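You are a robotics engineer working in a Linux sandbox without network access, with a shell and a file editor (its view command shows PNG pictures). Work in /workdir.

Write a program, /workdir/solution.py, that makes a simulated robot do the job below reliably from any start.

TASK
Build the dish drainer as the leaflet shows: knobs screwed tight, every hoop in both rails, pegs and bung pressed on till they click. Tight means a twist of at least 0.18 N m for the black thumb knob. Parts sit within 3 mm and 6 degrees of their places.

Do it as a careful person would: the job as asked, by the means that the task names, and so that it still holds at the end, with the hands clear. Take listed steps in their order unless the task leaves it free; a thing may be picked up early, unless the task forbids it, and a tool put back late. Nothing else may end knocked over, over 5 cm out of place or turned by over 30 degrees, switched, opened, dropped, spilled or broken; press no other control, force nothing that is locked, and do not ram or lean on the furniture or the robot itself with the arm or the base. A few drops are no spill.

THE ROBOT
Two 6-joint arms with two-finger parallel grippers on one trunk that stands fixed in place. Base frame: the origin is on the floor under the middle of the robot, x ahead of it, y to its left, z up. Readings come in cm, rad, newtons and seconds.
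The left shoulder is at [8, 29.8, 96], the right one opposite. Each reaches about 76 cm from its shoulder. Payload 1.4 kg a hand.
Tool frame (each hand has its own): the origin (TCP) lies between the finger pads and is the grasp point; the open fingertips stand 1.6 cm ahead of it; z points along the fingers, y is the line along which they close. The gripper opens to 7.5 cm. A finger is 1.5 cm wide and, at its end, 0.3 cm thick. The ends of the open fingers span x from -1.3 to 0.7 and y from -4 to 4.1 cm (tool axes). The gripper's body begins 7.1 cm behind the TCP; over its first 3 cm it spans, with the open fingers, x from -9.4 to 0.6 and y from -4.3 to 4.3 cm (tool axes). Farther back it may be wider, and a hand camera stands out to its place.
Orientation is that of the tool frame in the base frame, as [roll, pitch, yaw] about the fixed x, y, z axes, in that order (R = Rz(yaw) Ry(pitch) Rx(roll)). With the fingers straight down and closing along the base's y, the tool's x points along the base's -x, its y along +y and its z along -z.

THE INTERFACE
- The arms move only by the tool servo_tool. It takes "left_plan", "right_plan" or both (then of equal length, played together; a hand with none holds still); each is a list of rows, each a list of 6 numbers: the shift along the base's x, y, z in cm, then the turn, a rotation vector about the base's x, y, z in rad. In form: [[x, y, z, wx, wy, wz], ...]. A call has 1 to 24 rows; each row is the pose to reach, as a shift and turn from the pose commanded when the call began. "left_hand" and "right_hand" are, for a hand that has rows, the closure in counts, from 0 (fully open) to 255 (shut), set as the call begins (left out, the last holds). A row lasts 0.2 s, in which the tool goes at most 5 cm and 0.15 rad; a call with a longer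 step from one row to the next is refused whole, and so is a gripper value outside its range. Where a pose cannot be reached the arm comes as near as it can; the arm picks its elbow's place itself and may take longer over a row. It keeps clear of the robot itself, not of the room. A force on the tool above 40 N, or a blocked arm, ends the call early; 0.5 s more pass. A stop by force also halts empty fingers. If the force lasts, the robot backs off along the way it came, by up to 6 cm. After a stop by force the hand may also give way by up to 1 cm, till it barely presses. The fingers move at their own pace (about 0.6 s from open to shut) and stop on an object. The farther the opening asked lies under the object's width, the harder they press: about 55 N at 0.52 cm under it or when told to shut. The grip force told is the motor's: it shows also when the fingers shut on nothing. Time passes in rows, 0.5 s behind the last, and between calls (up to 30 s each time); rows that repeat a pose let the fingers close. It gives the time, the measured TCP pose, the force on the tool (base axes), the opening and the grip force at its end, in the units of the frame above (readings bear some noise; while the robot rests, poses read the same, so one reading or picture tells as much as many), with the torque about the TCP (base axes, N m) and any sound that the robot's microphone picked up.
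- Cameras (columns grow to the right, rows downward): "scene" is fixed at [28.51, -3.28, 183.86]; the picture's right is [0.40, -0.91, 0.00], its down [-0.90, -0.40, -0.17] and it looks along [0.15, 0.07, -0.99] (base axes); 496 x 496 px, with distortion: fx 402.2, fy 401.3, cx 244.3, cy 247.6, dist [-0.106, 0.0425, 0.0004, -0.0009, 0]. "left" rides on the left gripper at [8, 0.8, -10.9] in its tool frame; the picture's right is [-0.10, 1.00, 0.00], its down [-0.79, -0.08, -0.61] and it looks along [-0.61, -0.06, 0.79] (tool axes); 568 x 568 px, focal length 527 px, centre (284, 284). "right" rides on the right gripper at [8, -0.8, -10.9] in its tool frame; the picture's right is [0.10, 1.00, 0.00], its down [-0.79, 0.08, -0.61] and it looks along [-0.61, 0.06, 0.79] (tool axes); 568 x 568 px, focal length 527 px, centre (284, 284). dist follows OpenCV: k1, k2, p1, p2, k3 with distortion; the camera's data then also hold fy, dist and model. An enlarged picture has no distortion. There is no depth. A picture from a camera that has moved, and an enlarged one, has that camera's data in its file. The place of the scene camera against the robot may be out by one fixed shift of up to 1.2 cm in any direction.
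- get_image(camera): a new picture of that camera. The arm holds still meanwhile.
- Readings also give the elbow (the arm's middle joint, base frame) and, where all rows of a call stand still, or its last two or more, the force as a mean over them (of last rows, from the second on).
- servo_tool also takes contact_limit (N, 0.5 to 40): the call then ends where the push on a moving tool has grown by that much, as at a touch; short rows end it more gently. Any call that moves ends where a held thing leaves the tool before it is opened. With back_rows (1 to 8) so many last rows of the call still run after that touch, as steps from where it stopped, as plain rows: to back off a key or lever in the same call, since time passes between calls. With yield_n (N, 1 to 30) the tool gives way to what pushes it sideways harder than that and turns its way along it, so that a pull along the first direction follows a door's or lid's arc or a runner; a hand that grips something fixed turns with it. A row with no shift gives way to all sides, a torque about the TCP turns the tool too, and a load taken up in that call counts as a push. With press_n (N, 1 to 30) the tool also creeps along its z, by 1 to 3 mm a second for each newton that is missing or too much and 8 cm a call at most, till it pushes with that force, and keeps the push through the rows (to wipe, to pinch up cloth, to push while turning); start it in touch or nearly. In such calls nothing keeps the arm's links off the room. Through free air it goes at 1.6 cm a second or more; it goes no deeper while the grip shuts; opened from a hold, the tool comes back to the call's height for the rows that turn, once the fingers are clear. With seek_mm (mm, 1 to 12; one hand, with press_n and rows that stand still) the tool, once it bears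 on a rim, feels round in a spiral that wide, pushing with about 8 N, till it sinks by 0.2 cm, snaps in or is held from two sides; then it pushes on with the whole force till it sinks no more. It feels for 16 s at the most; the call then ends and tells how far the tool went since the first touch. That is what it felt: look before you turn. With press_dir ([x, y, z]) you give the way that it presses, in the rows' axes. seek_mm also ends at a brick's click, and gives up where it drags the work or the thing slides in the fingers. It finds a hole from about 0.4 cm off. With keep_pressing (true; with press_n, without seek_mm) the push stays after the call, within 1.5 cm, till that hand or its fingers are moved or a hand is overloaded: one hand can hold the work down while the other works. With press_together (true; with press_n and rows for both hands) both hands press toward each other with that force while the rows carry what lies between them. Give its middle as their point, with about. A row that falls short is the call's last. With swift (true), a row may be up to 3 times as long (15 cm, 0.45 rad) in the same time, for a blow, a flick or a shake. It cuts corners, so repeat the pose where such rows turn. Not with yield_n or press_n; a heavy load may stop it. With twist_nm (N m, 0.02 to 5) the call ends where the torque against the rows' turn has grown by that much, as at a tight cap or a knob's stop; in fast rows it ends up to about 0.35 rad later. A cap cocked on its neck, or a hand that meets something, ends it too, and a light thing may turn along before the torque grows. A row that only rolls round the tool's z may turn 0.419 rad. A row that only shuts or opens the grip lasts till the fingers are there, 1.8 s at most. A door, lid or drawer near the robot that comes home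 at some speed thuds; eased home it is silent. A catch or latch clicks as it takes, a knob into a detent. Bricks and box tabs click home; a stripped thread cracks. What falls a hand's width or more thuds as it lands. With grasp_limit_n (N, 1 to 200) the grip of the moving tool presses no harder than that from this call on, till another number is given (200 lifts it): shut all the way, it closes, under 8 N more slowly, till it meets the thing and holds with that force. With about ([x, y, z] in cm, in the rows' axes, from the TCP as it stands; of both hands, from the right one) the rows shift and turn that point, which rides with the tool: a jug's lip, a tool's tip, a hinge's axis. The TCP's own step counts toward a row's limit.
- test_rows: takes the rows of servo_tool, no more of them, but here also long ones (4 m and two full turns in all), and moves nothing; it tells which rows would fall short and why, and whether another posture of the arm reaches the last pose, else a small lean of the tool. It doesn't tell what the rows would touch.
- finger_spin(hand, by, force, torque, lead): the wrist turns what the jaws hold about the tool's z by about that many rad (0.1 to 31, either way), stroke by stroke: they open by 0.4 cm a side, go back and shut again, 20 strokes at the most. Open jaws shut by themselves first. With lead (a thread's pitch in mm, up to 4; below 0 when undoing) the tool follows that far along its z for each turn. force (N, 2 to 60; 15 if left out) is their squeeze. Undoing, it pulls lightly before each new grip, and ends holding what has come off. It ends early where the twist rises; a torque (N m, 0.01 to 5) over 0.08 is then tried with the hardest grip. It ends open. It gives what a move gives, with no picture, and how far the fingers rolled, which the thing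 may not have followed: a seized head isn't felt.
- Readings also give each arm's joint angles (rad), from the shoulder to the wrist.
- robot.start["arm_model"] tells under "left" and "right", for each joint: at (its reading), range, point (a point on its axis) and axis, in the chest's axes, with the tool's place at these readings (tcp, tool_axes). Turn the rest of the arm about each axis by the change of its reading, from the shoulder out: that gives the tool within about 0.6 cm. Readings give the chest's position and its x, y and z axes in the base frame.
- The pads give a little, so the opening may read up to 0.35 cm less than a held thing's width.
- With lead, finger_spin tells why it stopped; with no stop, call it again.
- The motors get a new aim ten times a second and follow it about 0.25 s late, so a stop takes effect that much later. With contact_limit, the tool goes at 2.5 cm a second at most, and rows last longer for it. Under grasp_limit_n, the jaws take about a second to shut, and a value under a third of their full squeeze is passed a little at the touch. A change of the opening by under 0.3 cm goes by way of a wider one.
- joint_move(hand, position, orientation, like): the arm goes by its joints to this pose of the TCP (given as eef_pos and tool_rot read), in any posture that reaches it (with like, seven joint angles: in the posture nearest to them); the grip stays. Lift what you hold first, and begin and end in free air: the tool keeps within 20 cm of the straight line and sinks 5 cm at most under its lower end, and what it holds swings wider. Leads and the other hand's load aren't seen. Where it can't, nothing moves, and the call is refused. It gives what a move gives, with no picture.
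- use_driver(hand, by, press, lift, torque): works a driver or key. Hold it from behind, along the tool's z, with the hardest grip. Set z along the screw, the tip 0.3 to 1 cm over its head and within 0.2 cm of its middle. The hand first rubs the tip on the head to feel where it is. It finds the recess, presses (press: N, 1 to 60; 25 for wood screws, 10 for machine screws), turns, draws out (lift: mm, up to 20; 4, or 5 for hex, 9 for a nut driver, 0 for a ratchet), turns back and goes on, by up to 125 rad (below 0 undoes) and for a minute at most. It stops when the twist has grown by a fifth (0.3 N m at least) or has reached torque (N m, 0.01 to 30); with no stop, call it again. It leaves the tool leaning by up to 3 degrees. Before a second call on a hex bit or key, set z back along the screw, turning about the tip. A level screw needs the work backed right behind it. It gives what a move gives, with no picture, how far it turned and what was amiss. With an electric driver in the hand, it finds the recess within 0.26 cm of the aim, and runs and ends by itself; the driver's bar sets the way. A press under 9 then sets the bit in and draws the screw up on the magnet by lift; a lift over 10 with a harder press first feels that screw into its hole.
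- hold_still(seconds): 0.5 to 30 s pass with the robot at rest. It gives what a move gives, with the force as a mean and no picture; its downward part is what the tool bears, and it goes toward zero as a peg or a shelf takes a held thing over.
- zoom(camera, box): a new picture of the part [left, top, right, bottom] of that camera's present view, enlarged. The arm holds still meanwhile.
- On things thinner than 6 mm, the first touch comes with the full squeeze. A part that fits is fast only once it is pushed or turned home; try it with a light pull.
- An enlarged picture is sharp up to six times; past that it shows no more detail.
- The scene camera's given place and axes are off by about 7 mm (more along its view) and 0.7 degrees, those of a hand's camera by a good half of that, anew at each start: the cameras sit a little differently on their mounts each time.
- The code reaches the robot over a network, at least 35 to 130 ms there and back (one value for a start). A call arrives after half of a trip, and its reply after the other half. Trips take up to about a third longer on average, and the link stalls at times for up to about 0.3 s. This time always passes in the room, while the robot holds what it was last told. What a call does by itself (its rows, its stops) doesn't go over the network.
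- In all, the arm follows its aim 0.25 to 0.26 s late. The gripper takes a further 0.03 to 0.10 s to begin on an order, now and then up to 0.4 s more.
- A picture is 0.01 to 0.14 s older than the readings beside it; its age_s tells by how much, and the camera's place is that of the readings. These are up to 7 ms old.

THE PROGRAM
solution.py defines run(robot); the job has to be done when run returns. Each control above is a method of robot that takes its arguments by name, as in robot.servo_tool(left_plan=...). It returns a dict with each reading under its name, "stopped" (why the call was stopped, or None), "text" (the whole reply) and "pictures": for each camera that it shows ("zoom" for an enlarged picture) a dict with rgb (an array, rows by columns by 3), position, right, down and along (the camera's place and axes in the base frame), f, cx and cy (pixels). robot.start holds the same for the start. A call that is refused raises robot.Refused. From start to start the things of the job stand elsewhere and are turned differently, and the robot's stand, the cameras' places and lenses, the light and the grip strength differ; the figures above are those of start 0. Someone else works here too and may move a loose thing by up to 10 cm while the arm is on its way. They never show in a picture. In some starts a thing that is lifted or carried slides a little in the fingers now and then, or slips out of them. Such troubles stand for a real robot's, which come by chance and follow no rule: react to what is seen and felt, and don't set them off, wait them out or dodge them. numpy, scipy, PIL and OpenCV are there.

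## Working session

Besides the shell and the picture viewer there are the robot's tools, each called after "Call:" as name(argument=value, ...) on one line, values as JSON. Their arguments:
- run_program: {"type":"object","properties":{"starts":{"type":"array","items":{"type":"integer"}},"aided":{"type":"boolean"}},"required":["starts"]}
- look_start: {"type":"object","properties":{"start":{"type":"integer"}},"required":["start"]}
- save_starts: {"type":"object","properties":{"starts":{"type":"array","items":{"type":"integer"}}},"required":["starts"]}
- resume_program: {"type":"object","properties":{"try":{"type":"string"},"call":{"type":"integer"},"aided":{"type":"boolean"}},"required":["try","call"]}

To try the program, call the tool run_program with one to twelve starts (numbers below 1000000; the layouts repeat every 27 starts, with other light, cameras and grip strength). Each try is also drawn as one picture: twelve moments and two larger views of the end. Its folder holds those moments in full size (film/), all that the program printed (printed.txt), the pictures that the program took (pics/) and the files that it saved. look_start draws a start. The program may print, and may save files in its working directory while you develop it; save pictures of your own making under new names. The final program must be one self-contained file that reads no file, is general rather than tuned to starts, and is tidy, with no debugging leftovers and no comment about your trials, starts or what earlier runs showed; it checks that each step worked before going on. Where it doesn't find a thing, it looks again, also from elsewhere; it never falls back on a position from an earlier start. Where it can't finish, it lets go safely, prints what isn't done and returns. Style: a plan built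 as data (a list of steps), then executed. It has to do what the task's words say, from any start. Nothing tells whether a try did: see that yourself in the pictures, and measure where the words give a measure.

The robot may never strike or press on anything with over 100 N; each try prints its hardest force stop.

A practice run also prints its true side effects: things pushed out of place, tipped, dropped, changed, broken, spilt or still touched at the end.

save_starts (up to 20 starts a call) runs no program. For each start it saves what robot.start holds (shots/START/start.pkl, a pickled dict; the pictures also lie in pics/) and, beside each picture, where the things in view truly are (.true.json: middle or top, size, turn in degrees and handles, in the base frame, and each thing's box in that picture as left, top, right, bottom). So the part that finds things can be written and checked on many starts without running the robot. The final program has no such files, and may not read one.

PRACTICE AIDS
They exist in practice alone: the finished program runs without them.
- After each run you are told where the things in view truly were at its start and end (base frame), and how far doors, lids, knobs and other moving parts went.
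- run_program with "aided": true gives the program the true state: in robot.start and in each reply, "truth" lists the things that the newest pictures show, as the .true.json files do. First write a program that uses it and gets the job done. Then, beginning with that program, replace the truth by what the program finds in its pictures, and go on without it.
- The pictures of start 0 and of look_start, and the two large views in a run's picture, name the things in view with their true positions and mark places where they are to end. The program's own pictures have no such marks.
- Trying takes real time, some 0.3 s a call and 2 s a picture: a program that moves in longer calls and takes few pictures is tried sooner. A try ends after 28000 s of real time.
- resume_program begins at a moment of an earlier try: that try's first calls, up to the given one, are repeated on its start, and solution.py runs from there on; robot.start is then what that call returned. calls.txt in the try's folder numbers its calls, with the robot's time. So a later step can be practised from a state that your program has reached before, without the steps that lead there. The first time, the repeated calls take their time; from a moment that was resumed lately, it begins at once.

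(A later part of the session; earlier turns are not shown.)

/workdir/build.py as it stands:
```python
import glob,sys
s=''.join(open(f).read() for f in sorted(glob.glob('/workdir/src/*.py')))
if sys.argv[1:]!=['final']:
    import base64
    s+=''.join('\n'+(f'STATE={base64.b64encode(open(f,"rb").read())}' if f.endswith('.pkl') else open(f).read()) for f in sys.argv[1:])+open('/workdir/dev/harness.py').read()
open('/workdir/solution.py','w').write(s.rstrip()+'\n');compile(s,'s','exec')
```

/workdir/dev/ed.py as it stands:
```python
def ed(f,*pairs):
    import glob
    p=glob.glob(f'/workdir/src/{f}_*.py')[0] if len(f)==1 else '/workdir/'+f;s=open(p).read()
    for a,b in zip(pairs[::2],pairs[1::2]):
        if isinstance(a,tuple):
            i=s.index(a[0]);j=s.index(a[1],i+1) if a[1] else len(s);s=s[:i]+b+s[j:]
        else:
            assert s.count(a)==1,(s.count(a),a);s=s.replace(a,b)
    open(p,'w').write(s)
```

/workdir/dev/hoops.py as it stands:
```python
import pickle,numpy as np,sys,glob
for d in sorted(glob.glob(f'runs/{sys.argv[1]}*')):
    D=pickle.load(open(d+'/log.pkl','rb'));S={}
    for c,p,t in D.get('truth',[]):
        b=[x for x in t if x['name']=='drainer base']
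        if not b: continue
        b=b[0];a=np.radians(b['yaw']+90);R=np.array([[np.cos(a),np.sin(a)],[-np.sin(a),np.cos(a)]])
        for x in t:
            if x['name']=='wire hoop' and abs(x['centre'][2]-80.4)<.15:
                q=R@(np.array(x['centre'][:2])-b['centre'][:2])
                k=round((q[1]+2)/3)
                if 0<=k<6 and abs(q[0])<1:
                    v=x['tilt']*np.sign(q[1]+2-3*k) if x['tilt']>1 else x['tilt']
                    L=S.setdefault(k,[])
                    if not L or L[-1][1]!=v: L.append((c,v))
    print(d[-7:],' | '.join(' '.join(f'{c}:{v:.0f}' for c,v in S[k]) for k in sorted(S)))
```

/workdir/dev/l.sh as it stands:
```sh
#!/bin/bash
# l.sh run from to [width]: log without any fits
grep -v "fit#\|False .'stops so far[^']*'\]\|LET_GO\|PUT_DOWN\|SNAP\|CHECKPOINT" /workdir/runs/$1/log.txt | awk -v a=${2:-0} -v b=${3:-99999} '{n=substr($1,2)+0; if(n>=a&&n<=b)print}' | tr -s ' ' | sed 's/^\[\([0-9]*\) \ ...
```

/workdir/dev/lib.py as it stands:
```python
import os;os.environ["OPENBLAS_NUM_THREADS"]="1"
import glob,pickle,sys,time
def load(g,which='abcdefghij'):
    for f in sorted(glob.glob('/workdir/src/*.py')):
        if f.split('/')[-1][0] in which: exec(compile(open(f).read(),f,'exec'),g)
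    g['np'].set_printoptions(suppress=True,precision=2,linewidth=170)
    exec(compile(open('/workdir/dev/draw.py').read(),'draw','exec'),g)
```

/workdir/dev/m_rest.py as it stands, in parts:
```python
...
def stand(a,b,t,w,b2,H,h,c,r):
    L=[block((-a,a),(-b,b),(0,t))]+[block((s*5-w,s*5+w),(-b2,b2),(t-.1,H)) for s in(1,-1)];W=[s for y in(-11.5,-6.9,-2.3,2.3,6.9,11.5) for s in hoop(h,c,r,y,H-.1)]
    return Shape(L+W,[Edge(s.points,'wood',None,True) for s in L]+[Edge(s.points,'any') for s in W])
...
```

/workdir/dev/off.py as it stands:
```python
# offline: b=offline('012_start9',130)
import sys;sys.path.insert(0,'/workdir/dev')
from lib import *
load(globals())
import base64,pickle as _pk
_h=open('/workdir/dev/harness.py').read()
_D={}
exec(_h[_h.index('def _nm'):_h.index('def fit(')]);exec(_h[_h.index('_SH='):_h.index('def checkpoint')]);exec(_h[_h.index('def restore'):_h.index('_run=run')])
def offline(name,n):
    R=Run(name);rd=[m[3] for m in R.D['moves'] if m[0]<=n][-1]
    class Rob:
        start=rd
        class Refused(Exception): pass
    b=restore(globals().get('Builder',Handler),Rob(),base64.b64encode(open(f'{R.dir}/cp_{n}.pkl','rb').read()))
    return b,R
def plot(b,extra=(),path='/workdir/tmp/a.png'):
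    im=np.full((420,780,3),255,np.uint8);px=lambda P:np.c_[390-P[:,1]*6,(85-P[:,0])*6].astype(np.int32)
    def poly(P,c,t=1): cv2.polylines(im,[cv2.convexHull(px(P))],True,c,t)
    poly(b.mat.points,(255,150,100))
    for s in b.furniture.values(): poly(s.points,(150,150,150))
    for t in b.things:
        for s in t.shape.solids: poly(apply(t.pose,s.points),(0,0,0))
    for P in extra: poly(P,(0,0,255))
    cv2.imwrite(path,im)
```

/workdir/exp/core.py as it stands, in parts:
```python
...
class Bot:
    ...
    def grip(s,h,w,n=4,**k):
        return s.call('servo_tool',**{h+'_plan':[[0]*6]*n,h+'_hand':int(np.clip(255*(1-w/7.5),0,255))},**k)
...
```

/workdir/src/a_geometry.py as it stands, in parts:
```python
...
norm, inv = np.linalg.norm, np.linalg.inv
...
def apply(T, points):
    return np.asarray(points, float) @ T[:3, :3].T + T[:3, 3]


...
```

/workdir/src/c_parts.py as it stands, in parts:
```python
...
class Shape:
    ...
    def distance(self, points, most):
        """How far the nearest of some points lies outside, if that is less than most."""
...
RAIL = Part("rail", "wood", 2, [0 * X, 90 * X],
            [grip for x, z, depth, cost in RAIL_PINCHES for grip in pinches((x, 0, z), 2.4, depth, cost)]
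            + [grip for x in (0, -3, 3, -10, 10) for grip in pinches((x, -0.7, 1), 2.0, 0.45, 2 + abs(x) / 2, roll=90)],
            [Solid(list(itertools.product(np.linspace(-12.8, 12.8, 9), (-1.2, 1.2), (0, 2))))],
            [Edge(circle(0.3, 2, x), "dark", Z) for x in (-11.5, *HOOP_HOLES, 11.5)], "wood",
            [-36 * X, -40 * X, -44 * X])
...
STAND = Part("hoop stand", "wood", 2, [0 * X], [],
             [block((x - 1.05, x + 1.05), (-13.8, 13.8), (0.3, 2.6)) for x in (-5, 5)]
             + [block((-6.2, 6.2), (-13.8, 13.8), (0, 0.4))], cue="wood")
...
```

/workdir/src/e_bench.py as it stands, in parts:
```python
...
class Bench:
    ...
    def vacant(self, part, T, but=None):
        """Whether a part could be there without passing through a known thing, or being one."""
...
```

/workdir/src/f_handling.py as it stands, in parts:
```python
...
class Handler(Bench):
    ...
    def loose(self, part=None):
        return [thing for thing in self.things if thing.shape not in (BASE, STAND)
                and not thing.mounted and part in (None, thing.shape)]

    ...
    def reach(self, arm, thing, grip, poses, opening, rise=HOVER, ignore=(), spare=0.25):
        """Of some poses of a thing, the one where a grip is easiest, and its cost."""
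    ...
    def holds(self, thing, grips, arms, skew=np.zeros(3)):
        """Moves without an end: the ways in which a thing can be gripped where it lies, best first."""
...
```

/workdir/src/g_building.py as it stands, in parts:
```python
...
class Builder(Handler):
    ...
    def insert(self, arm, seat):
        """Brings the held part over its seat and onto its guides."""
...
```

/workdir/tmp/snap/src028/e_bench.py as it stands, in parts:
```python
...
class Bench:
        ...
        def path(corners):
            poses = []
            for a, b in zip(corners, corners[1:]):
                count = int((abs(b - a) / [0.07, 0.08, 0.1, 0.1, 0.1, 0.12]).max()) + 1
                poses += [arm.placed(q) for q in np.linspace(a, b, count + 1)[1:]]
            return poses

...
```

```bash
cd /workdir && cat > tmp/e.py <<'E'
import sys; sys.path.insert(0,'dev')
from ed import ed
ed('e','''        """Whether a part could be there without passing through a known thing, or being one."""
''','''        """Whether a part could be there without passing through a known thing, being one, or being its side."""
        if part is RAIL and self.stand and STAND.distance(apply(inv(self.stand.pose) @ T, [part.middle]), 2.0) < 1.4:
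            return False
''')
ed('f','''            for play, extra in ((2.0, 0), (1.0, 1), (0.6, 5)):''','''            for play, spare, extra in ((3.0, 1.2, 0), (2.0, 0.25, 0), (1.0, 0.25, 1), (0.6, 0.25, 5)):''',
'''self.reach(arm, thing, approach, starts, opening)''','''self.reach(arm, thing, approach, starts, opening, spare=spare)''')
E
python tmp/e.py && python build.py && cat > tmp/t304.py <<'E'
import sys,time; sys.path.insert(0,'dev')
from off import *
b,R=offline('042_start304',233)
rail=b.loose(RAIL)[0]
for k in (1435,1436): print(b.vacant(RAIL,R.fits[k]['pose'],rail))
print(b.vacant(RAIL,rail.pose,rail))
for t in b.loose():
    t0=time.time();h=b.holds(t,t.shape.grips,b.arms)
    print(t.shape.name,len(h),[(round(m.cost,1),round(m.opening-m.grip.width,1),m.grip.pitch) for m in h[:4]],round(time.time()-t0,1))
E
python tmp/t304.py
```

```text
False
False
True
hoop 49 [(np.float64(1.4), np.float64(3.0), np.float64(0.0)), (np.float64(1.8), np.float64(3.0), np.float64(7.5)), (np.float64(1.8), np.float64(3.0), np.float64(0.0)), (np.float64(1.8), np.float64(3.0), np.float64(-7.5))] 0.9
hoop 46 [(np.float64(1.4), np.float64(3.0), np.float64(0.0)), (np.float64(1.7), np.float64(3.0), np.float64(-7.5)), (np.float64(1.7), np.float64(3.0), np.float64(7.5)), (np.float64(1.8), np.float64(3.0), np.float64(0.0))] 0.8
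hoop 46 [(np.float64(1.4), np.float64(3.0), np.float64(0.0)), (np.float64(1.7), np.float64(3.0), np.float64(-7.5)), (np.float64(1.7), np.float64(3.0), np.float64(7.5)), (np.float64(1.8), np.float64(3.0), np.float64(0.0))] 0.8
hoop 44 [(np.float64(1.4), np.float64(3.0), np.float64(0.0)), (np.float64(1.6), np.float64(3.0), np.float64(-7.5)), (np.float64(1.7), np.float64(3.0), np.float64(7.5)), (np.float64(1.8), np.float64(3.0), np.float64(0.0))] 0.7
hoop 61 [(np.float64(1.4), np.float64(3.0), np.float64(0.0)), (np.float64(1.6), np.float64(3.0), np.float64(-7.5)), (np.float64(1.7), np.float64(3.0), np.float64(7.5)), (np.float64(1.9), np.float64(3.0), np.float64(0.0))] 0.8
hoop 53 [(np.float64(1.4), np.float64(3.0), np.float64(0.0)), (np.float64(1.6), np.float64(3.0), np.float64(-7.5)), (np.float64(1.7), np.float64(3.0), np.float64(7.5)), (np.float64(1.8), np.float64(3.0), np.float64(-15.0))] 0.8
rail 86 [(np.float64(1.4), np.float64(3.0), np.float64(0.0)), (np.float64(1.5), np.float64(3.0), np.float64(7.5)), (np.float64(1.6), np.float64(3.0), np.float64(15.0)), (np.float64(1.8), np.float64(3.0), np.float64(22.5))] 0.8
divider 60 [(np.float64(1.5), np.float64(3.0), np.float64(0.0)), (np.float64(1.6), np.float64(3.0), np.float64(0.0)), (np.float64(1.6), np.float64(3.0), np.float64(0.0)), (np.float64(1.6), np.float64(3.0), np.float64(0.0))] 1.2
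peg 60 [(np.float64(1.2), np.float64(3.0), np.float64(0.0)), (np.float64(1.3), np.float64(3.0), np.float64(7.5)), (np.float64(1.5), np.float64(3.0), np.float64(15.0)), (np.float64(1.6), np.float64(3.0), np.float64(-7.5))] 3.8
peg 65 [(np.float64(1.9), np.float64(3.0), np.float64(22.5)), (np.float64(1.9), np.float64(3.0), np.float64(15.0)), (np.float64(2.0), np.float64(3.0), np.float64(30.0)), (np.float64(2.2), np.float64(3.0), np.float64(37.5))] 2.7
knob 33 [(np.float64(1.9), np.float64(3.0), np.float64(0.0)), (np.float64(2.0), np.float64(3.0), np.float64(-7.5)), (np.float64(2.2), np.float64(3.0), np.float64(-15.0)), (np.float64(2.3), np.float64(3.0), np.float64(30.0))] 2.0
knob 24 [(np.float64(4.2), np.float64(3.0), np.float64(0.0)), (np.float64(4.4), np.float64(3.0), np.float64(7.5)), (np.float64(4.5), np.float64(3.0), np.float64(-7.5)), (np.float64(4.6), np.float64(2.0), np.float64(-15.0))] 3.0
peg 54 [(np.float64(1.8), np.float64(3.0), np.float64(15.0)), (np.float64(1.8), np.float64(3.0), np.float64(22.5)), (np.float64(2.0), np.float64(3.0), np.float64(30.0)), (np.float64(2.2), np.float64(3.0), np.float64(37.5))] 3.5
bung 24 [(np.float64(1.3), np.float64(3.0), np.float64(-7.5)), (np.float64(1.3), np.float64(3.0), np.float64(0.0)), (np.float64(1.6), np.float64(3.0), np.float64(-15.0)), (np.float64(1.7), np.float64(3.0), np.float64(7.5))] 1.8
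knob 25 [(np.float64(2.2), np.float64(3.0), np.float64(0.0)), (np.float64(3.2), np.float64(3.0), np.float64(7.5)), (np.float64(3.2), np.float64(2.0), np.float64(37.5)), (np.float64(4.2), np.float64(3.0), np.float64(0.0))] 1.6
knob 32 [(np.float64(3.8), np.float64(3.0), np.float64(-7.5)), (np.float64(3.8), np.float64(3.0), np.float64(0.0)), (np.float64(4.2), np.float64(3.0), np.float64(7.5)), (np.float64(4.3), np.float64(2.0), np.float64(-22.5))] 1.9
cup 10 [(np.float64(3.4), 1.7, np.float64(52.5)), (np.float64(3.5), 1.7, np.float64(60.0)), (np.float64(3.7), 1.7, np.float64(67.5)), (np.float64(3.7), 1.7, np.float64(45.0))] 0.8
```

```bash
cd /workdir && cp -r src tmp/snap/src043
```

```text
(no output)
```

Call:
run_program(starts=[308,309,310,311,312,313,314,315,316,317,318,319], aided=true)

```text
start 308: the program ran to its end; ended at 2241 s after 1048 calls; force stops 0; side effects: none; picture: runs/043_start308/film.png
truly, at the start (base frame, cm): drainer base middle [52.0, 6.0, 76.5], turned -90.0 degrees; beech rail middle [31.5, 11.0, 75.7], turned -90.0 degrees; beech rail middle [37.5, 11.0, 75.7], turned -90.0 degrees; wire hoop middle [39.4, 37.0, 80.2], turned -90.0 degrees; wire hoop middle [44.0, 37.0, 80.2], turned -90.0 degrees; wire hoop middle [48.6, 37.0, 80.2], turned -90.0 degrees; wire hoop middle [53.2, 37.0, 80.2], turned -90.0 degrees; wire hoop middle [57.8, 37.0, 80.2], turned -90.0 degrees; cutlery cup middle [50.1, -41.8, 78.0], turned 39.0 degrees; cutlery divider middle [48.7, -23.1, 79.6], turned -104.0 degrees; black thumb knob middle [41.4, -28.8, 75.6], turned -76.0 degrees; black thumb knob middle [35.4, -30.2, 75.6], turned 100.0 degrees; black thumb knob middle [36.3, -39.8, 74.9], turned -61.0 degrees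; black thumb knob middle [26.9, 1.2, 75.2], turned -83.0 degrees; glass peg middle [32.7, -15.5, 79.4], turned -120.0 degrees; glass peg middle [31.8, -22.2, 79.4], turned -43.0 degrees
truly, at the end (base frame, cm): drainer base middle [35.5, 2.2, 76.5], turned -94.0 degrees; beech rail middle [40.9, 7.3, 76.3], turned -94.0 degrees; beech rail middle [30.9, 8.1, 76.3], turned -94.0 degrees; wire hoop middle [35.4, 0.3, 80.4], turned 176.0 degrees; wire hoop middle [35.6, 3.3, 80.4], turned 176.0 degrees; wire hoop middle [35.8, 6.3, 80.4], turned 176.0 degrees; wire hoop middle [36.0, 9.2, 80.4], turned 176.0 degrees; wire hoop middle [36.2, 12.4, 80.4], turned 176.0 degrees; wire hoop middle [36.5, 15.4, 80.4], turned 176.0 degrees; cutlery cup middle [39.5, -12.7, 79.3], turned 81.0 degrees; cutlery divider middle [39.4, -12.8, 80.6], turned -94.0 degrees; black thumb knob middle [30.1, -3.4, 78.2], turned -44.0 degrees; black thumb knob middle [31.8, 19.5, 78.2], turned -103.0 degrees; black thumb knob middle [40.0, -4.2, 78.2], turned 12.0 degrees; black thumb knob middle [41.8, 18.8, 78.2], turned -8.0 degrees; glass peg middle [28.9, -8.1, 80.0], turned -80.0 degrees
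The dish drainer is built.
calls 1048 pics 263 sim 2240.8 real 2167 cpu 250

start 309: the program ran to its end; ended at 1887 s after 932 calls; force stops 0; side effects: none; picture: runs/043_start309/film.png
truly, at the start (base frame, cm): drainer base middle [52.2, 7.5, 76.5], turned -90.0 degrees; beech rail middle [30.2, 17.4, 75.7], turned 100.0 degrees; beech rail middle [37.8, 12.5, 75.7], turned -90.0 degrees; wire hoop middle [35.2, 38.5, 80.2], turned -90.0 degrees; wire hoop middle [39.8, 38.5, 80.2], turned -90.0 degrees; wire hoop middle [44.4, 38.5, 80.2], turned -90.0 degrees; wire hoop middle [49.0, 38.5, 80.2], turned -90.0 degrees; wire hoop middle [53.6, 38.5, 80.2], turned -90.0 degrees; wire hoop middle [58.2, 38.4, 80.2], turned -90.0 degrees; cutlery cup middle [61.8, -29.7, 78.7], turned 13.0 degrees; cutlery divider middle [43.7, -27.7, 79.6], turned 11.0 degrees; black thumb knob middle [51.8, -18.5, 75.6], turned -103.0 degrees; black thumb knob middle [36.1, -25.0, 75.6], turned -38.0 degrees; black thumb knob middle [25.9, -26.4, 74.9], turned -110.0 degrees; black thumb knob middle [43.0, -42.3, 74.9], turned 29.0 degrees; glass peg middle [52.8, -36.0, 78.7], turned -146.0 degrees
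truly, at the end (base frame, cm): drainer base middle [36.2, 3.8, 76.5], turned -94.0 degrees; beech rail middle [41.6, 9.0, 76.3], turned 86.0 degrees; beech rail middle [31.6, 9.7, 76.3], turned -94.0 degrees; wire hoop middle [36.1, 1.9, 80.4], turned 177.0 degrees; wire hoop middle [36.3, 4.9, 80.4], turned 176.0 degrees; wire hoop middle [36.5, 7.9, 80.4], turned 176.0 degrees; wire hoop middle [36.7, 11.0, 80.4], turned 176.0 degrees; wire hoop middle [36.9, 13.9, 80.4], turned 176.0 degrees; wire hoop middle [37.1, 17.0, 80.4], turned 176.0 degrees; cutlery cup middle [40.4, -11.2, 79.3], turned 66.0 degrees; cutlery divider middle [40.3, -11.2, 80.6], turned -4.0 degrees; black thumb knob middle [30.8, -1.8, 78.2], turned -71.0 degrees; black thumb knob middle [32.4, 21.1, 78.2], turned -168.0 degrees; black thumb knob middle [42.4, 20.5, 78.2], turned -127.0 degrees; black thumb knob middle [40.8, -2.5, 78.2], turned 137.0 degrees; glass peg middle [29.7, -6.5, 80.0], turned -60.0 degrees
The dish drainer is built.
calls 932 pics 229 sim 1886.6 real 1924 cpu 185

start 310: the program ran to its end; ended at 2075 s after 1035 calls; force stops 0; side effects: none; picture: runs/043_start310/film.png
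truly, at the start (base frame, cm): drainer base middle [56.1, 5.2, 76.5], turned -89.0 degrees; beech rail middle [35.5, 9.9, 75.7], turned -89.0 degrees; beech rail middle [41.5, 10.0, 75.7], turned -89.0 degrees; wire hoop middle [38.5, 35.9, 80.2], turned -89.0 degrees; wire hoop middle [43.1, 36.0, 80.2], turned -89.0 degrees; wire hoop middle [47.7, 36.1, 80.2], turned -89.0 degrees; wire hoop middle [52.3, 36.1, 80.2], turned -89.0 degrees; wire hoop middle [56.9, 36.2, 80.2], turned -89.0 degrees; wire hoop middle [61.5, 36.3, 80.2], turned -89.0 degrees; cutlery cup middle [63.8, -21.6, 78.7], turned -89.0 degrees; cutlery divider middle [54.8, -28.7, 79.6], turned 17.0 degrees; black thumb knob middle [30.7, -16.7, 74.9], turned -120.0 degrees; black thumb knob middle [51.6, -43.5, 74.9], turned -48.0 degrees; black thumb knob middle [30.9, -27.2, 75.3], turned -99.0 degrees; black thumb knob middle [45.7, -25.2, 75.6], turned -42.0 degrees; glass peg middle [65.4, -31.4, 79.4], turned 67.0 degrees
truly, at the end (base frame, cm): drainer base middle [40.9, -2.0, 76.5], turned -94.0 degrees; beech rail middle [36.3, 3.9, 76.3], turned -94.0 degrees; beech rail middle [46.3, 3.2, 76.3], turned -94.0 degrees; wire hoop middle [40.8, -3.9, 80.4], turned 176.0 degrees; wire hoop middle [41.0, -0.8, 80.4], turned 176.0 degrees; wire hoop middle [41.2, 1.9, 80.4], turned 176.0 degrees; wire hoop middle [41.4, 5.1, 80.4], turned 176.0 degrees; wire hoop middle [41.6, 8.0, 80.4], turned 176.0 degrees; wire hoop middle [41.9, 11.1, 80.4], turned 176.0 degrees; cutlery cup middle [45.0, -17.0, 79.3], turned -150.0 degrees; cutlery divider middle [44.9, -17.0, 80.6], turned -4.0 degrees; black thumb knob middle [45.5, -8.3, 78.2], turned -19.0 degrees; black thumb knob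 middle [35.5, -7.6, 78.2], turned 47.0 degrees; black thumb knob middle [47.1, 14.6, 78.2], turned 133.0 degrees; black thumb knob middle [37.1, 15.3, 78.2], turned -69.0 degrees; glass peg middle [34.3, -12.3, 80.0], turned 139.0 degrees
The dish drainer is built.
calls 1035 pics 257 sim 2075.1 real 2071 cpu 243

start 311: the program ran to its end; ended at 2194 s after 1054 calls; force stops 0; side effects: none; picture: runs/043_start311/film.png
truly, at the start (base frame, cm): drainer base middle [56.7, -2.7, 76.5], turned -89.0 degrees; beech rail middle [36.1, 1.9, 75.7], turned -89.0 degrees; beech rail middle [42.1, 2.0, 75.7], turned -89.0 degrees; wire hoop middle [38.9, 27.9, 80.2], turned -89.0 degrees; wire hoop middle [43.5, 28.0, 80.2], turned -89.0 degrees; wire hoop middle [48.1, 28.1, 80.2], turned -89.0 degrees; wire hoop middle [52.7, 28.2, 80.2], turned -89.0 degrees; wire hoop middle [57.3, 28.3, 80.2], turned -89.0 degrees; wire hoop middle [61.9, 28.4, 80.2], turned -89.0 degrees; cutlery cup middle [69.2, -36.8, 78.7], turned -7.0 degrees; cutlery divider middle [57.8, -53.4, 78.9], turned -107.0 degrees; black thumb knob middle [45.2, -41.5, 75.6], turned 93.0 degrees; black thumb knob middle [39.2, -25.4, 75.6], turned 39.0 degrees; black thumb knob middle [41.0, -53.4, 74.9], turned 19.0 degrees; black thumb knob middle [31.7, -29.1, 74.9], turned -18.0 degrees; glass peg middle [38.2, -16.7, 79.4], turned 173.0 degrees
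truly, at the end (base frame, cm): drainer base middle [41.6, -4.2, 76.5], turned -88.0 degrees; beech rail middle [46.4, 1.5, 76.3], turned -88.0 degrees; beech rail middle [36.4, 1.1, 76.3], turned -88.0 degrees; wire hoop middle [41.7, -6.1, 80.4], turned -177.0 degrees; wire hoop middle [41.6, -3.2, 80.4], turned -178.0 degrees; wire hoop middle [41.5, -0.3, 80.4], turned -178.0 degrees; wire hoop middle [41.3, 2.9, 80.4], turned -177.0 degrees; wire hoop middle [41.2, 5.9, 80.4], turned -177.0 degrees; wire hoop middle [41.1, 8.9, 80.4], turned -177.0 degrees; cutlery cup middle [47.3, -18.6, 79.3], turned 87.0 degrees; cutlery divider middle [47.2, -18.7, 80.6], turned -87.0 degrees; black thumb knob middle [46.8, -10.0, 78.2], turned -86.0 degrees; black thumb knob middle [36.0, 12.6, 78.2], turned 42.0 degrees; black thumb knob middle [36.8, -10.4, 78.2], turned 147.0 degrees; black thumb knob middle [45.9, 13.0, 78.2], turned 74.0 degrees; glass peg middle [42.0, -15.0, 80.0], turned -154.0 degrees
The dish drainer is built.
calls 1054 pics 262 sim 2194.2 real 2155 cpu 234

start 312: the program ran to its end; ended at 2098 s after 1081 calls; force stops 0; side effects: none; picture: runs/043_start312/film.png
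truly, at the start (base frame, cm): drainer base middle [52.0, 11.0, 76.5], turned -90.0 degrees; beech rail middle [31.5, 16.0, 75.7], turned -90.0 degrees; beech rail middle [37.7, 7.6, 75.7], turned 93.0 degrees; wire hoop middle [34.8, 42.0, 80.2], turned -90.0 degrees; wire hoop middle [39.4, 42.0, 80.2], turned -90.0 degrees; wire hoop middle [44.0, 42.0, 80.2], turned -90.0 degrees; wire hoop middle [48.6, 42.0, 80.2], turned -90.0 degrees; wire hoop middle [53.2, 42.0, 80.2], turned -90.0 degrees; wire hoop middle [57.8, 42.0, 80.2], turned -90.0 degrees; cutlery cup middle [65.7, -17.5, 78.4], turned 96.0 degrees; cutlery divider middle [52.7, -35.1, 78.9], turned -139.0 degrees; black thumb knob middle [28.4, -25.1, 75.6], turned 161.0 degrees; black thumb knob middle [40.9, -29.8, 75.6], turned -20.0 degrees; black thumb knob middle [34.0, -14.5, 75.6], turned 173.0 degrees; black thumb knob middle [28.2, -15.3, 75.6], turned 138.0 degrees; glass peg middle [51.2, -20.7, 79.4], turned -98.0 degrees
truly, at the end (base frame, cm): drainer base middle [38.2, 10.7, 76.5], turned -92.0 degrees; beech rail middle [33.4, 16.4, 76.3], turned -92.0 degrees; beech rail middle [43.4, 16.0, 76.3], turned 88.0 degrees; wire hoop middle [38.1, 8.6, 80.4], turned 178.0 degrees; wire hoop middle [38.3, 11.8, 80.4], turned 178.0 degrees; wire hoop middle [38.3, 14.7, 80.4], turned 178.0 degrees; wire hoop middle [38.5, 17.7, 80.4], turned 178.0 degrees; wire hoop middle [38.6, 20.7, 80.4], turned 178.0 degrees; wire hoop middle [38.7, 23.7, 80.4], turned 178.0 degrees; cutlery cup middle [42.8, -4.2, 79.3], turned 110.0 degrees; cutlery divider middle [42.7, -4.2, 80.6], turned -92.0 degrees; black thumb knob middle [43.0, 4.5, 78.2], turned 63.0 degrees; black thumb knob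 middle [33.0, 4.9, 78.2], turned 16.0 degrees; black thumb knob middle [33.9, 27.8, 78.2], turned 152.0 degrees; black thumb knob middle [43.9, 27.4, 78.2], turned 84.0 degrees; glass peg middle [31.8, -5.6, 80.0], turned -86.0 degrees
The dish drainer is built.
calls 1081 pics 270 sim 2098.2 real 2174 cpu 243

start 313: the program ran to its end; ended at 2369 s after 1107 calls; force stops 0; side effects: none; picture: runs/043_start313/film.png
truly, at the start (base frame, cm): drainer base middle [52.1, -1.0, 76.5], turned -90.0 degrees; beech rail middle [31.6, 3.9, 75.7], turned -90.0 degrees; beech rail middle [37.6, 3.9, 75.7], turned -90.0 degrees; wire hoop middle [34.9, 29.9, 80.2], turned -90.0 degrees; wire hoop middle [39.5, 29.9, 80.2], turned -90.0 degrees; wire hoop middle [44.1, 30.0, 80.2], turned -90.0 degrees; wire hoop middle [48.7, 30.0, 80.2], turned -90.0 degrees; wire hoop middle [53.3, 30.0, 80.2], turned -90.0 degrees; wire hoop middle [57.9, 30.0, 80.2], turned -90.0 degrees; cutlery cup middle [49.6, -26.4, 78.7], turned -14.0 degrees; cutlery divider middle [43.7, -47.2, 75.9], turned 28.0 degrees; black thumb knob middle [26.5, -1.4, 74.9], turned 144.0 degrees; black thumb knob middle [26.4, -34.9, 75.3], turned 93.0 degrees; black thumb knob middle [29.5, -23.5, 75.6], turned -162.0 degrees; black thumb knob middle [28.8, -17.2, 75.6], turned -171.0 degrees; glass peg middle [33.9, -35.5, 79.4], turned -90.0 degrees
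truly, at the end (base frame, cm): drainer base middle [41.7, -4.8, 76.5], turned -90.0 degrees; beech rail middle [46.7, 0.8, 76.3], turned -90.0 degrees; beech rail middle [36.7, 0.7, 76.3], turned -90.0 degrees; wire hoop middle [41.7, -6.7, 80.4], turned -179.0 degrees; wire hoop middle [41.7, -3.7, 80.4], turned -179.0 degrees; wire hoop middle [41.7, -0.7, 80.4], turned -179.0 degrees; wire hoop middle [41.7, 2.3, 80.4], turned -179.0 degrees; wire hoop middle [41.6, 5.4, 80.4], turned -180.0 degrees; wire hoop middle [41.6, 8.3, 80.4], turned -179.0 degrees; cutlery cup middle [47.0, -19.4, 79.3], turned -26.0 degrees; cutlery divider middle [46.9, -19.5, 80.6], turned 90.0 degrees; black thumb knob middle [46.6, 12.3, 78.2], turned -57.0 degrees; black thumb knob middle [36.6, 12.2, 78.2], turned 13.0 degrees; black thumb knob middle [36.8, -10.8, 78.2], turned -51.0 degrees; black thumb knob middle [46.8, -10.7, 78.2], turned -60.0 degrees; glass peg middle [41.8, -15.5, 80.0], turned -102.0 degrees
bring the base within reach: the rail has moved
The dish drainer is built.
calls 1107 pics 273 sim 2369.3 real 2347 cpu 275

start 314: the program ran to its end; ended at 2135 s after 1051 calls; force stops 0; side effects: none; picture: runs/043_start314/film.png
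truly, at the start (base frame, cm): drainer base middle [52.3, -4.2, 76.5], turned -90.0 degrees; beech rail middle [31.8, 0.8, 75.7], turned -90.0 degrees; beech rail middle [37.8, 0.8, 75.7], turned -90.0 degrees; wire hoop middle [35.2, 26.8, 80.2], turned -90.0 degrees; wire hoop middle [39.8, 26.8, 80.2], turned -90.0 degrees; wire hoop middle [44.4, 26.8, 80.2], turned -90.0 degrees; wire hoop middle [49.0, 26.8, 80.2], turned -90.0 degrees; wire hoop middle [53.6, 26.8, 80.2], turned -90.0 degrees; wire hoop middle [58.2, 26.7, 80.2], turned -90.0 degrees; cutlery cup middle [56.0, -31.8, 78.7], turned -120.0 degrees; cutlery divider middle [59.0, -42.2, 79.6], turned 50.0 degrees; black thumb knob middle [41.9, -27.1, 75.6], turned 25.0 degrees; black thumb knob middle [28.6, -40.2, 75.6], turned -24.0 degrees; black thumb knob middle [30.1, -27.2, 75.6], turned -68.0 degrees; black thumb knob middle [45.1, -46.2, 75.3], turned 173.0 degrees; glass peg middle [36.6, -45.0, 79.4], turned 38.0 degrees
truly, at the end (base frame, cm): drainer base middle [39.6, -7.6, 76.5], turned -91.0 degrees; beech rail middle [34.7, -2.0, 76.3], turned -91.0 degrees; beech rail middle [44.7, -2.1, 76.3], turned -91.0 degrees; wire hoop middle [39.6, -9.5, 80.4], turned 179.0 degrees; wire hoop middle [39.6, -6.5, 80.4], turned 180.0 degrees; wire hoop middle [39.7, -3.5, 80.4], turned 180.0 degrees; wire hoop middle [39.7, -0.5, 80.4], turned 180.0 degrees; wire hoop middle [39.7, 2.5, 80.4], turned 180.0 degrees; wire hoop middle [39.7, 5.5, 80.4], turned 180.0 degrees; cutlery cup middle [44.6, -22.2, 79.3], turned -106.0 degrees; cutlery divider middle [44.5, -22.2, 80.6], turned 90.0 degrees; black thumb knob middle [44.8, 9.4, 78.2], turned 143.0 degrees; black thumb knob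 middle [34.8, 9.5, 78.2], turned 135.0 degrees; black thumb knob middle [44.6, -13.6, 78.2], turned -28.0 degrees; black thumb knob middle [34.6, -13.5, 78.2], turned -137.0 degrees; glass peg middle [33.7, -18.3, 80.0], turned 142.0 degrees
bring the base within reach: the rail has moved
The dish drainer is built.
calls 1051 pics 269 sim 2135.2 real 2069 cpu 221

start 315: the program ran to its end; ended at 2069 s after 1036 calls; force stops 0; side effects: none; picture: runs/043_start315/film.png
truly, at the start (base frame, cm): drainer base middle [51.8, -2.3, 76.5], turned -88.0 degrees; beech rail middle [31.2, 1.9, 75.7], turned -88.0 degrees; beech rail middle [37.2, 2.1, 75.7], turned -88.0 degrees; wire hoop middle [33.6, 28.0, 80.2], turned -88.0 degrees; wire hoop middle [38.2, 28.2, 80.2], turned -88.0 degrees; wire hoop middle [42.8, 28.4, 80.2], turned -88.0 degrees; wire hoop middle [47.3, 28.5, 80.2], turned -88.0 degrees; wire hoop middle [51.9, 28.7, 80.2], turned -88.0 degrees; wire hoop middle [56.5, 28.8, 80.2], turned -88.0 degrees; cutlery cup middle [62.6, -37.7, 78.7], turned 15.0 degrees; cutlery divider middle [54.2, -37.7, 79.6], turned 177.0 degrees; black thumb knob middle [33.2, -22.4, 75.6], turned -62.0 degrees; black thumb knob middle [35.0, -43.3, 75.6], turned -61.0 degrees; black thumb knob middle [53.8, -31.7, 75.6], turned -123.0 degrees; black thumb knob middle [26.6, -2.8, 75.0], turned 163.0 degrees; glass peg middle [30.5, -28.7, 79.4], turned 83.0 degrees
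truly, at the end (base frame, cm): drainer base middle [43.7, -5.4, 76.5], turned -89.0 degrees; beech rail middle [38.6, 0.1, 76.3], turned -89.0 degrees; beech rail middle [48.6, 0.2, 76.3], turned -89.0 degrees; wire hoop middle [43.7, -7.2, 80.4], turned -179.0 degrees; wire hoop middle [43.7, -4.3, 80.4], turned -179.0 degrees; wire hoop middle [43.7, -1.2, 80.4], turned -179.0 degrees; wire hoop middle [43.6, 1.8, 80.4], turned -179.0 degrees; wire hoop middle [43.6, 4.7, 80.4], turned -179.0 degrees; wire hoop middle [43.5, 7.8, 80.4], turned -179.0 degrees; cutlery cup middle [49.1, -19.9, 79.3], turned 47.0 degrees; cutlery divider middle [49.0, -19.9, 80.6], turned -179.0 degrees; black thumb knob middle [38.4, 11.6, 78.2], turned 153.0 degrees; black thumb knob middle [48.8, -11.3, 78.2], turned 155.0 degrees; black thumb knob middle [38.8, -11.4, 78.2], turned -99.0 degrees; black thumb knob middle [48.4, 11.7, 78.2], turned 164.0 degrees; glass peg middle [43.9, -16.1, 80.0], turned 130.0 degrees
mount knob 3: the knob has moved
The dish drainer is built.
calls 1036 pics 266 sim 2069.1 real 2046 cpu 218

start 316: the program ran to its end; ended at 2292 s after 1159 calls; force stops 0; side effects: none; picture: runs/043_start316/film.png
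truly, at the start (base frame, cm): drainer base middle [57.1, 14.0, 76.5], turned -93.0 degrees; beech rail middle [36.3, 17.6, 75.7], turned -90.0 degrees; beech rail middle [42.3, 17.6, 75.7], turned -90.0 degrees; wire hoop middle [39.8, 43.6, 80.2], turned -90.0 degrees; wire hoop middle [44.4, 43.6, 80.2], turned -90.0 degrees; wire hoop middle [49.0, 43.6, 80.2], turned -90.0 degrees; wire hoop middle [53.6, 43.6, 80.2], turned -90.0 degrees; wire hoop middle [58.2, 43.5, 80.2], turned -90.0 degrees; wire hoop middle [62.8, 43.5, 80.2], turned -90.0 degrees; cutlery cup middle [37.6, -0.1, 78.7], turned 78.0 degrees; cutlery divider middle [56.0, -24.2, 79.6], turned -2.0 degrees; black thumb knob middle [31.1, -5.0, 74.9], turned -41.0 degrees; black thumb knob middle [42.4, -20.5, 75.6], turned 174.0 degrees; black thumb knob middle [38.4, -27.8, 75.6], turned -74.0 degrees; black thumb knob middle [30.5, 12.1, 75.3], turned 71.0 degrees; glass peg middle [36.9, -11.2, 79.4], turned 10.0 degrees
truly, at the end (base frame, cm): drainer base middle [41.0, 13.3, 76.5], turned -96.0 degrees; beech rail middle [46.6, 18.2, 76.3], turned -96.0 degrees; beech rail middle [36.6, 19.3, 76.3], turned 84.0 degrees; wire hoop middle [40.8, 11.4, 80.4], turned 174.0 degrees; wire hoop middle [41.1, 14.3, 80.4], turned 174.0 degrees; wire hoop middle [41.5, 17.2, 80.4], turned 174.0 degrees; wire hoop middle [41.8, 20.4, 80.4], turned 174.0 degrees; wire hoop middle [42.1, 23.4, 80.4], turned 174.0 degrees; wire hoop middle [42.4, 26.4, 80.4], turned 174.0 degrees; cutlery cup middle [44.6, -1.9, 79.3], turned 85.0 degrees; cutlery divider middle [44.6, -1.9, 80.6], turned -6.0 degrees; black thumb knob middle [35.4, 7.8, 78.2], turned 90.0 degrees; black thumb knob middle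 [37.9, 30.7, 78.2], turned 150.0 degrees; black thumb knob middle [45.3, 6.8, 78.2], turned 32.0 degrees; black thumb knob middle [47.8, 29.6, 78.2], turned 106.0 degrees; glass peg middle [39.8, 2.5, 80.0], turned 19.0 degrees
mount rail 2: the left arm was stopped: stopped in row 1 (left hand): the held thing left the tool; the commanded pose is now the measured one
mount rail 2: the left arm was stopped: stopped in row 3 (left hand): the held thing left the tool; the commanded pose is now the measured one
The dish drainer is built.
calls 1159 pics 285 sim 2292.3 real 2238 cpu 273

start 317: the program ran to its end; ended at 2065 s after 1029 calls; force stops 0; side effects: none; picture: runs/043_start317/film.png
truly, at the start (base frame, cm): drainer base middle [57.0, -4.0, 76.5], turned -90.0 degrees; beech rail middle [36.5, 1.0, 75.7], turned -90.0 degrees; beech rail middle [42.5, 1.0, 75.7], turned -90.0 degrees; wire hoop middle [39.8, 27.0, 80.2], turned -90.0 degrees; wire hoop middle [44.4, 27.0, 80.2], turned -90.0 degrees; wire hoop middle [49.0, 27.0, 80.2], turned -90.0 degrees; wire hoop middle [53.6, 27.0, 80.2], turned -90.0 degrees; wire hoop middle [58.2, 27.0, 80.2], turned -90.0 degrees; wire hoop middle [62.8, 27.0, 80.2], turned -90.0 degrees; cutlery cup middle [54.1, -44.5, 78.7], turned -141.0 degrees; cutlery divider middle [38.9, -49.8, 75.9], turned -40.0 degrees; black thumb knob middle [42.6, -24.6, 75.6], turned 78.0 degrees; black thumb knob middle [63.3, -31.5, 75.6], turned 116.0 degrees; black thumb knob middle [53.9, -36.0, 75.6], turned -169.0 degrees; black thumb knob middle [33.5, -43.9, 75.6], turned -45.0 degrees; glass peg middle [34.1, -31.3, 79.4], turned 105.0 degrees
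truly, at the end (base frame, cm): drainer base middle [42.5, -6.7, 76.5], turned -89.0 degrees; beech rail middle [37.4, -1.3, 76.3], turned -89.0 degrees; beech rail middle [47.4, -1.1, 76.3], turned -89.0 degrees; wire hoop middle [42.6, -8.6, 80.4], turned -178.0 degrees; wire hoop middle [42.5, -5.6, 80.4], turned -179.0 degrees; wire hoop middle [42.4, -2.6, 80.4], turned -178.0 degrees; wire hoop middle [42.4, 0.4, 80.4], turned -178.0 degrees; wire hoop middle [42.3, 3.4, 80.4], turned -178.0 degrees; wire hoop middle [42.3, 6.4, 80.4], turned -178.0 degrees; cutlery cup middle [48.0, -21.3, 79.3], turned -109.0 degrees; cutlery divider middle [47.9, -21.3, 80.6], turned -178.0 degrees; black thumb knob middle [47.2, 10.4, 78.2], turned 107.0 degrees; black thumb knob middle [37.7, -12.8, 78.2], turned -2.0 degrees; black thumb knob middle [47.7, -12.6, 78.2], turned -110.0 degrees; black thumb knob middle [37.2, 10.2, 78.2], turned 45.0 degrees; glass peg middle [42.8, -17.4, 80.0], turned 167.0 degrees
The dish drainer is built.
calls 1029 pics 262 sim 2065.1 real 2087 cpu 213

start 318: the program ran to its end; ended at 2172 s after 1065 calls; force stops 0; side effects: none; picture: runs/043_start318/film.png
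truly, at the start (base frame, cm): drainer base middle [57.4, -4.8, 76.5], turned -89.0 degrees; beech rail middle [35.5, -5.7, 75.7], turned -101.0 degrees; beech rail middle [44.5, -15.2, 75.7], turned -86.0 degrees; wire hoop middle [39.8, 26.0, 80.2], turned -89.0 degrees; wire hoop middle [44.4, 26.0, 80.2], turned -89.0 degrees; wire hoop middle [49.0, 26.1, 80.2], turned -89.0 degrees; wire hoop middle [53.6, 26.1, 80.2], turned -89.0 degrees; wire hoop middle [58.2, 26.2, 80.2], turned -89.0 degrees; wire hoop middle [62.8, 26.3, 80.2], turned -89.0 degrees; cutlery cup middle [64.7, -36.4, 78.7], turned -177.0 degrees; cutlery divider middle [48.3, -44.2, 79.6], turned 97.0 degrees; black thumb knob middle [56.3, -29.5, 75.6], turned -179.0 degrees; black thumb knob middle [40.4, -32.2, 75.6], turned 74.0 degrees; black thumb knob middle [48.0, -58.2, 74.9], turned 124.0 degrees; black thumb knob middle [34.4, -50.8, 74.9], turned -111.0 degrees; glass peg middle [55.9, -34.2, 79.4], turned -78.0 degrees
truly, at the end (base frame, cm): drainer base middle [40.5, -7.2, 76.5], turned -89.0 degrees; beech rail middle [45.4, -1.6, 76.3], turned -89.0 degrees; beech rail middle [35.4, -1.8, 76.3], turned -89.0 degrees; wire hoop middle [40.5, -9.1, 80.4], turned -179.0 degrees; wire hoop middle [40.5, -6.1, 80.4], turned -179.0 degrees; wire hoop middle [40.4, -3.1, 80.4], turned -178.0 degrees; wire hoop middle [40.4, -0.3, 80.4], turned -179.0 degrees; wire hoop middle [40.3, 2.9, 80.4], turned -179.0 degrees; wire hoop middle [40.2, 5.9, 80.4], turned -179.0 degrees; cutlery cup middle [45.9, -21.7, 79.3], turned -141.0 degrees; cutlery divider middle [45.9, -21.8, 80.6], turned 91.0 degrees; black thumb knob middle [35.2, 9.7, 78.2], turned -179.0 degrees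; black thumb knob middle [45.2, 9.9, 78.2], turned 11.0 degrees; black thumb knob middle [35.6, -13.3, 78.2], turned 5.0 degrees; black thumb knob middle [45.6, -13.1, 78.2], turned 30.0 degrees; glass peg middle [34.9, -18.1, 80.0], turned -61.0 degrees
bring the base within reach: the rail has moved
bring the base within reach: something near the rail has been moved
The dish drainer is built.
calls 1065 pics 273 sim 2172.0 real 2111 cpu 233

start 319: the program ran to its end; ended at 2124 s after 1047 calls; force stops 0; side effects: none; picture: runs/043_start319/film.png
truly, at the start (base frame, cm): drainer base middle [52.1, 7.5, 76.5], turned -89.0 degrees; beech rail middle [30.1, 17.1, 75.7], turned -73.0 degrees; beech rail middle [37.5, 12.4, 75.7], turned -89.0 degrees; wire hoop middle [34.6, 38.4, 80.2], turned -89.0 degrees; wire hoop middle [39.2, 38.4, 80.2], turned -89.0 degrees; wire hoop middle [43.8, 38.5, 80.2], turned -89.0 degrees; wire hoop middle [48.4, 38.5, 80.2], turned -89.0 degrees; wire hoop middle [53.0, 38.5, 80.2], turned -89.0 degrees; wire hoop middle [57.6, 38.6, 80.2], turned -89.0 degrees; cutlery cup middle [65.7, -21.8, 78.5], turned 175.0 degrees; cutlery divider middle [31.8, -7.5, 79.6], turned 97.0 degrees; black thumb knob middle [29.8, -21.9, 75.6], turned 177.0 degrees; black thumb knob middle [42.6, -29.7, 75.6], turned 1.0 degrees; black thumb knob middle [28.7, -26.4, 75.6], turned -77.0 degrees; black thumb knob middle [53.2, -21.2, 75.6], turned -74.0 degrees; glass peg middle [40.7, -36.7, 78.7], turned -108.0 degrees
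truly, at the end (base frame, cm): drainer base middle [36.8, 6.8, 76.5], turned -92.0 degrees; beech rail middle [42.0, 12.1, 76.3], turned -92.0 degrees; beech rail middle [32.0, 12.5, 76.3], turned -92.0 degrees; wire hoop middle [36.8, 4.9, 80.4], turned 178.0 degrees; wire hoop middle [36.9, 7.9, 80.4], turned 178.0 degrees; wire hoop middle [37.0, 10.9, 80.4], turned 178.0 degrees; wire hoop middle [37.1, 13.9, 80.4], turned 178.0 degrees; wire hoop middle [37.2, 16.9, 80.4], turned 178.0 degrees; wire hoop middle [37.3, 19.9, 80.4], turned 178.0 degrees; cutlery cup middle [41.5, -8.0, 79.3], turned -91.0 degrees; cutlery divider middle [41.4, -8.1, 80.6], turned 88.0 degrees; black thumb knob middle [42.4, 23.6, 78.2], turned 68.0 degrees; black thumb knob middle [31.6, 1.0, 78.2], turned 25.0 degrees; black thumb knob middle [32.4, 24.0, 78.2], turned 157.0 degrees; black thumb knob middle [41.6, 0.6, 78.2], turned -62.0 degrees; glass peg middle [30.6, -3.8, 80.0], turned -20.0 degrees
The dish drainer is built.
calls 1047 pics 257 sim 2123.7 real 2087 cpu 219
```

```bash
cd /workdir; python dev/hoops.py 043; grep -n "left the tool" runs/043_start316/log.txt | cut -c1-100; n=$(grep "left the tool" runs/043_start316/log.txt | head -1 | sed 's/^\[\([0-9]*\).*/\1/'); sh dev/l.sh 043_start316 $((n-25)) $((n+90)) 150 | grep -v "sight\|ready"; grep -n "SNAP\|TIGHT\|tighten" runs/043_start316/log.txt | cut -c1-200 | head -20
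```

```text
tart308 770:1 | 792:1 | 816:1 | 842:1 845:0 | 866:1 869:3 | 891:1 894:2
tart309 671:1 | 696:1 | 720:1 | 745:1 870:2 | 769:1 | 794:1 797:2
tart310 733:1 | 761:1 765:3 | 788:1 | 814:1 | 839:1 | 870:1
tart311 751:1 | 779:0 | 807:1 811:-2 | 835:0 964:1 | 859:1 | 884:1
tart312 820:1 | 844:1 | 866:1 | 890:1 | 918:1 | 942:1
tart313 791:1 | 816:1 | 843:1 | 865:1 | 893:2 | 930:1
tart314 805:1 | 827:1 | 853:1 | 881:1 | 905:1 | 926:1 929:0 1028:1
tart315 781:1 | 805:1 809:0 | 833:1 | 859:2 862:1 | 886:1 | 912:2
tart316 897:1 | 921:1 | 946:1 | 971:0 974:2 1120:3 | 999:2 | 1023:3
tart317 750:1 | 775:1 | 796:1 | 820:1 | 844:1 | 871:1
tart318 783:1 | 807:1 | 828:1 | 861:1 | 882:1 | 910:-2 918:0 920:1 922:0 924:1
tart319 777:1 780:0 802:1 | 805:1 | 832:1 835:0 | 857:1 | 885:1 | 906:1
1914:[294 p83 681s] REPLY servo_tool True ['stopped in row 1 (left hand): the held thing left the to
1915:[294 p83 681s] TROUBLE in put_down the left arm was stopped: stopped in row 1 (left hand): the 
2124:[333 p93 763s] REPLY servo_tool True ['stopped in row 3 (left hand): the held thing left the to
274 p77 enter True [-0.05 0.01 1.56 -0.05 0.03 1.61] hold [0.02 -0.01 0.14 -0.02 -0.13 -0.06] F [-0.2 -2.1 1.4] 0.07 
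279 p79 INSPECT rail@[45.97 17.36 74.91] T0 v103
279 p79 -> [0.03 -0.01 0.06 0.2 0.41 -0.04]
279 p79 ===== mount rail 2
279 p79 EXAMINE rail@[46.27 61.38 73.87] T0
285 p81 SET_ASIDE rail@[56.64 61.55 73.35] T2 
285 p81 GRASP rail@[56.64 61.55 73.35] T2 move(left c=4.8 g=1.25 z0=[0.61 0.02 -0.79] to [57.01 15. 74.07] x1=[0. 0.79 -0.61])
294 p83 REPLY servo_tool True ['stopped in row 1 (left hand): the held thing left the tool']
294 p83 TROUBLE in put_down the left arm was stopped: stopped in row 1 (left hand): the held thing left the tool
294 p83 RECOVER
297 p83 CHECK_PLACE BASE@[40.58 12.31 74.07] T0
300 p84 EXAMINE rail@[56.28 61.63 73.43] T2
304 p86 EXAMINE rail@[56.57 60.7 73.35] T1
306 p87 SET_ASIDE rail@[56.53 60.65 73.59] T0 
306 p87 GRASP rail@[56.53 60.65 73.59] T0 move(left c=4.7 g=1.25 z0=[0.61 0. -0.79] to [57.01 15. 74.07] x1=[0. 0.79 -0.61])
320 p90 -> True
320 p90 EXAMINE rail@[56.76 15. 74.24] T0
323 p91 GRASP rail@[57.09 14.93 73.93] T5 move(left c=3.0 g=0.00 z0=[0.09 -0.01 -1.] to [36.11 18.04 74.69] x1=[0.09 1. -0.])
333 p93 REPLY servo_tool True ['stopped in row 3 (left hand): the held thing left the tool']
333 p93 RECOVER
334 p93 CHECK_PLACE BASE@[40.57 12.1 74.07] T0
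338 p94 EXAMINE rail@[56.44 15.07 74.08] T0
340 p95 EXAMINE rail@[56.64 15.23 73.9] T1
342 p96 GRASP rail@[56.66 15.25 73.95] T0 move(left c=3.5 g=0.25 z0=[0. -0.13 -0.99] to [36.26 18.06 74.69] x1=[0.09 0.99 0.13])
359 p100 enter True [-0.05 0.02 1.71 -0.05 0.03 1.61] hold [0.13 -0.01 -0.11 0.04 0.35 -0.17] F [-1. 0.8 2.8] 0.08 
364 p102 INSPECT rail@[35.91 18.2 74.67] T1 v126
364 p102 -> [0.06 -0.01 -0. 0.23 0.1 -0.16]
364 p102 ===== mount knob 1
364 p102 EXAMINE knob@[34.05 40.68 74.67] T32
368 p103 SET_ASIDE knob@[33.98 40.76 74.15] T0 
368 p103 GRASP knob@[33.98 40.76 74.15] T0 move(left c=4.9 g=1.00 z0=[0.5 -0. -0.86] to [42.01 27. 74.69] x1=[-0.75 0.43 -0.5])
381 p106 -> True
381 p106 EXAMINE knob@[41.66 26.95 74.66] T1
384 p107 GRASP knob@[41.66 27.07 74.6] T0 move(left c=4.1 g=0.00 z0=[0. -0. -1.] to [47.04 28.79 76.69] x1=[-1. 0.1 -0.])
2385:[483 p127 1029s] TIGHTEN left 
2394:[490 p128 1038s] TIGHTEN left 
2702:[621 p155 1269s] TIGHTEN left 
2938:[727 p175 1487s] TIGHTEN left 
3146:[826 p194 1696s] TIGHTEN left 
3219:[868 p204 1773s] SNAP right 22
3836:[1093 p267 2168s] SNAP right 22
3871:[1115 p273 2209s] SNAP right 22
3921:[1153 p283 2278s] SNAP right 22
```

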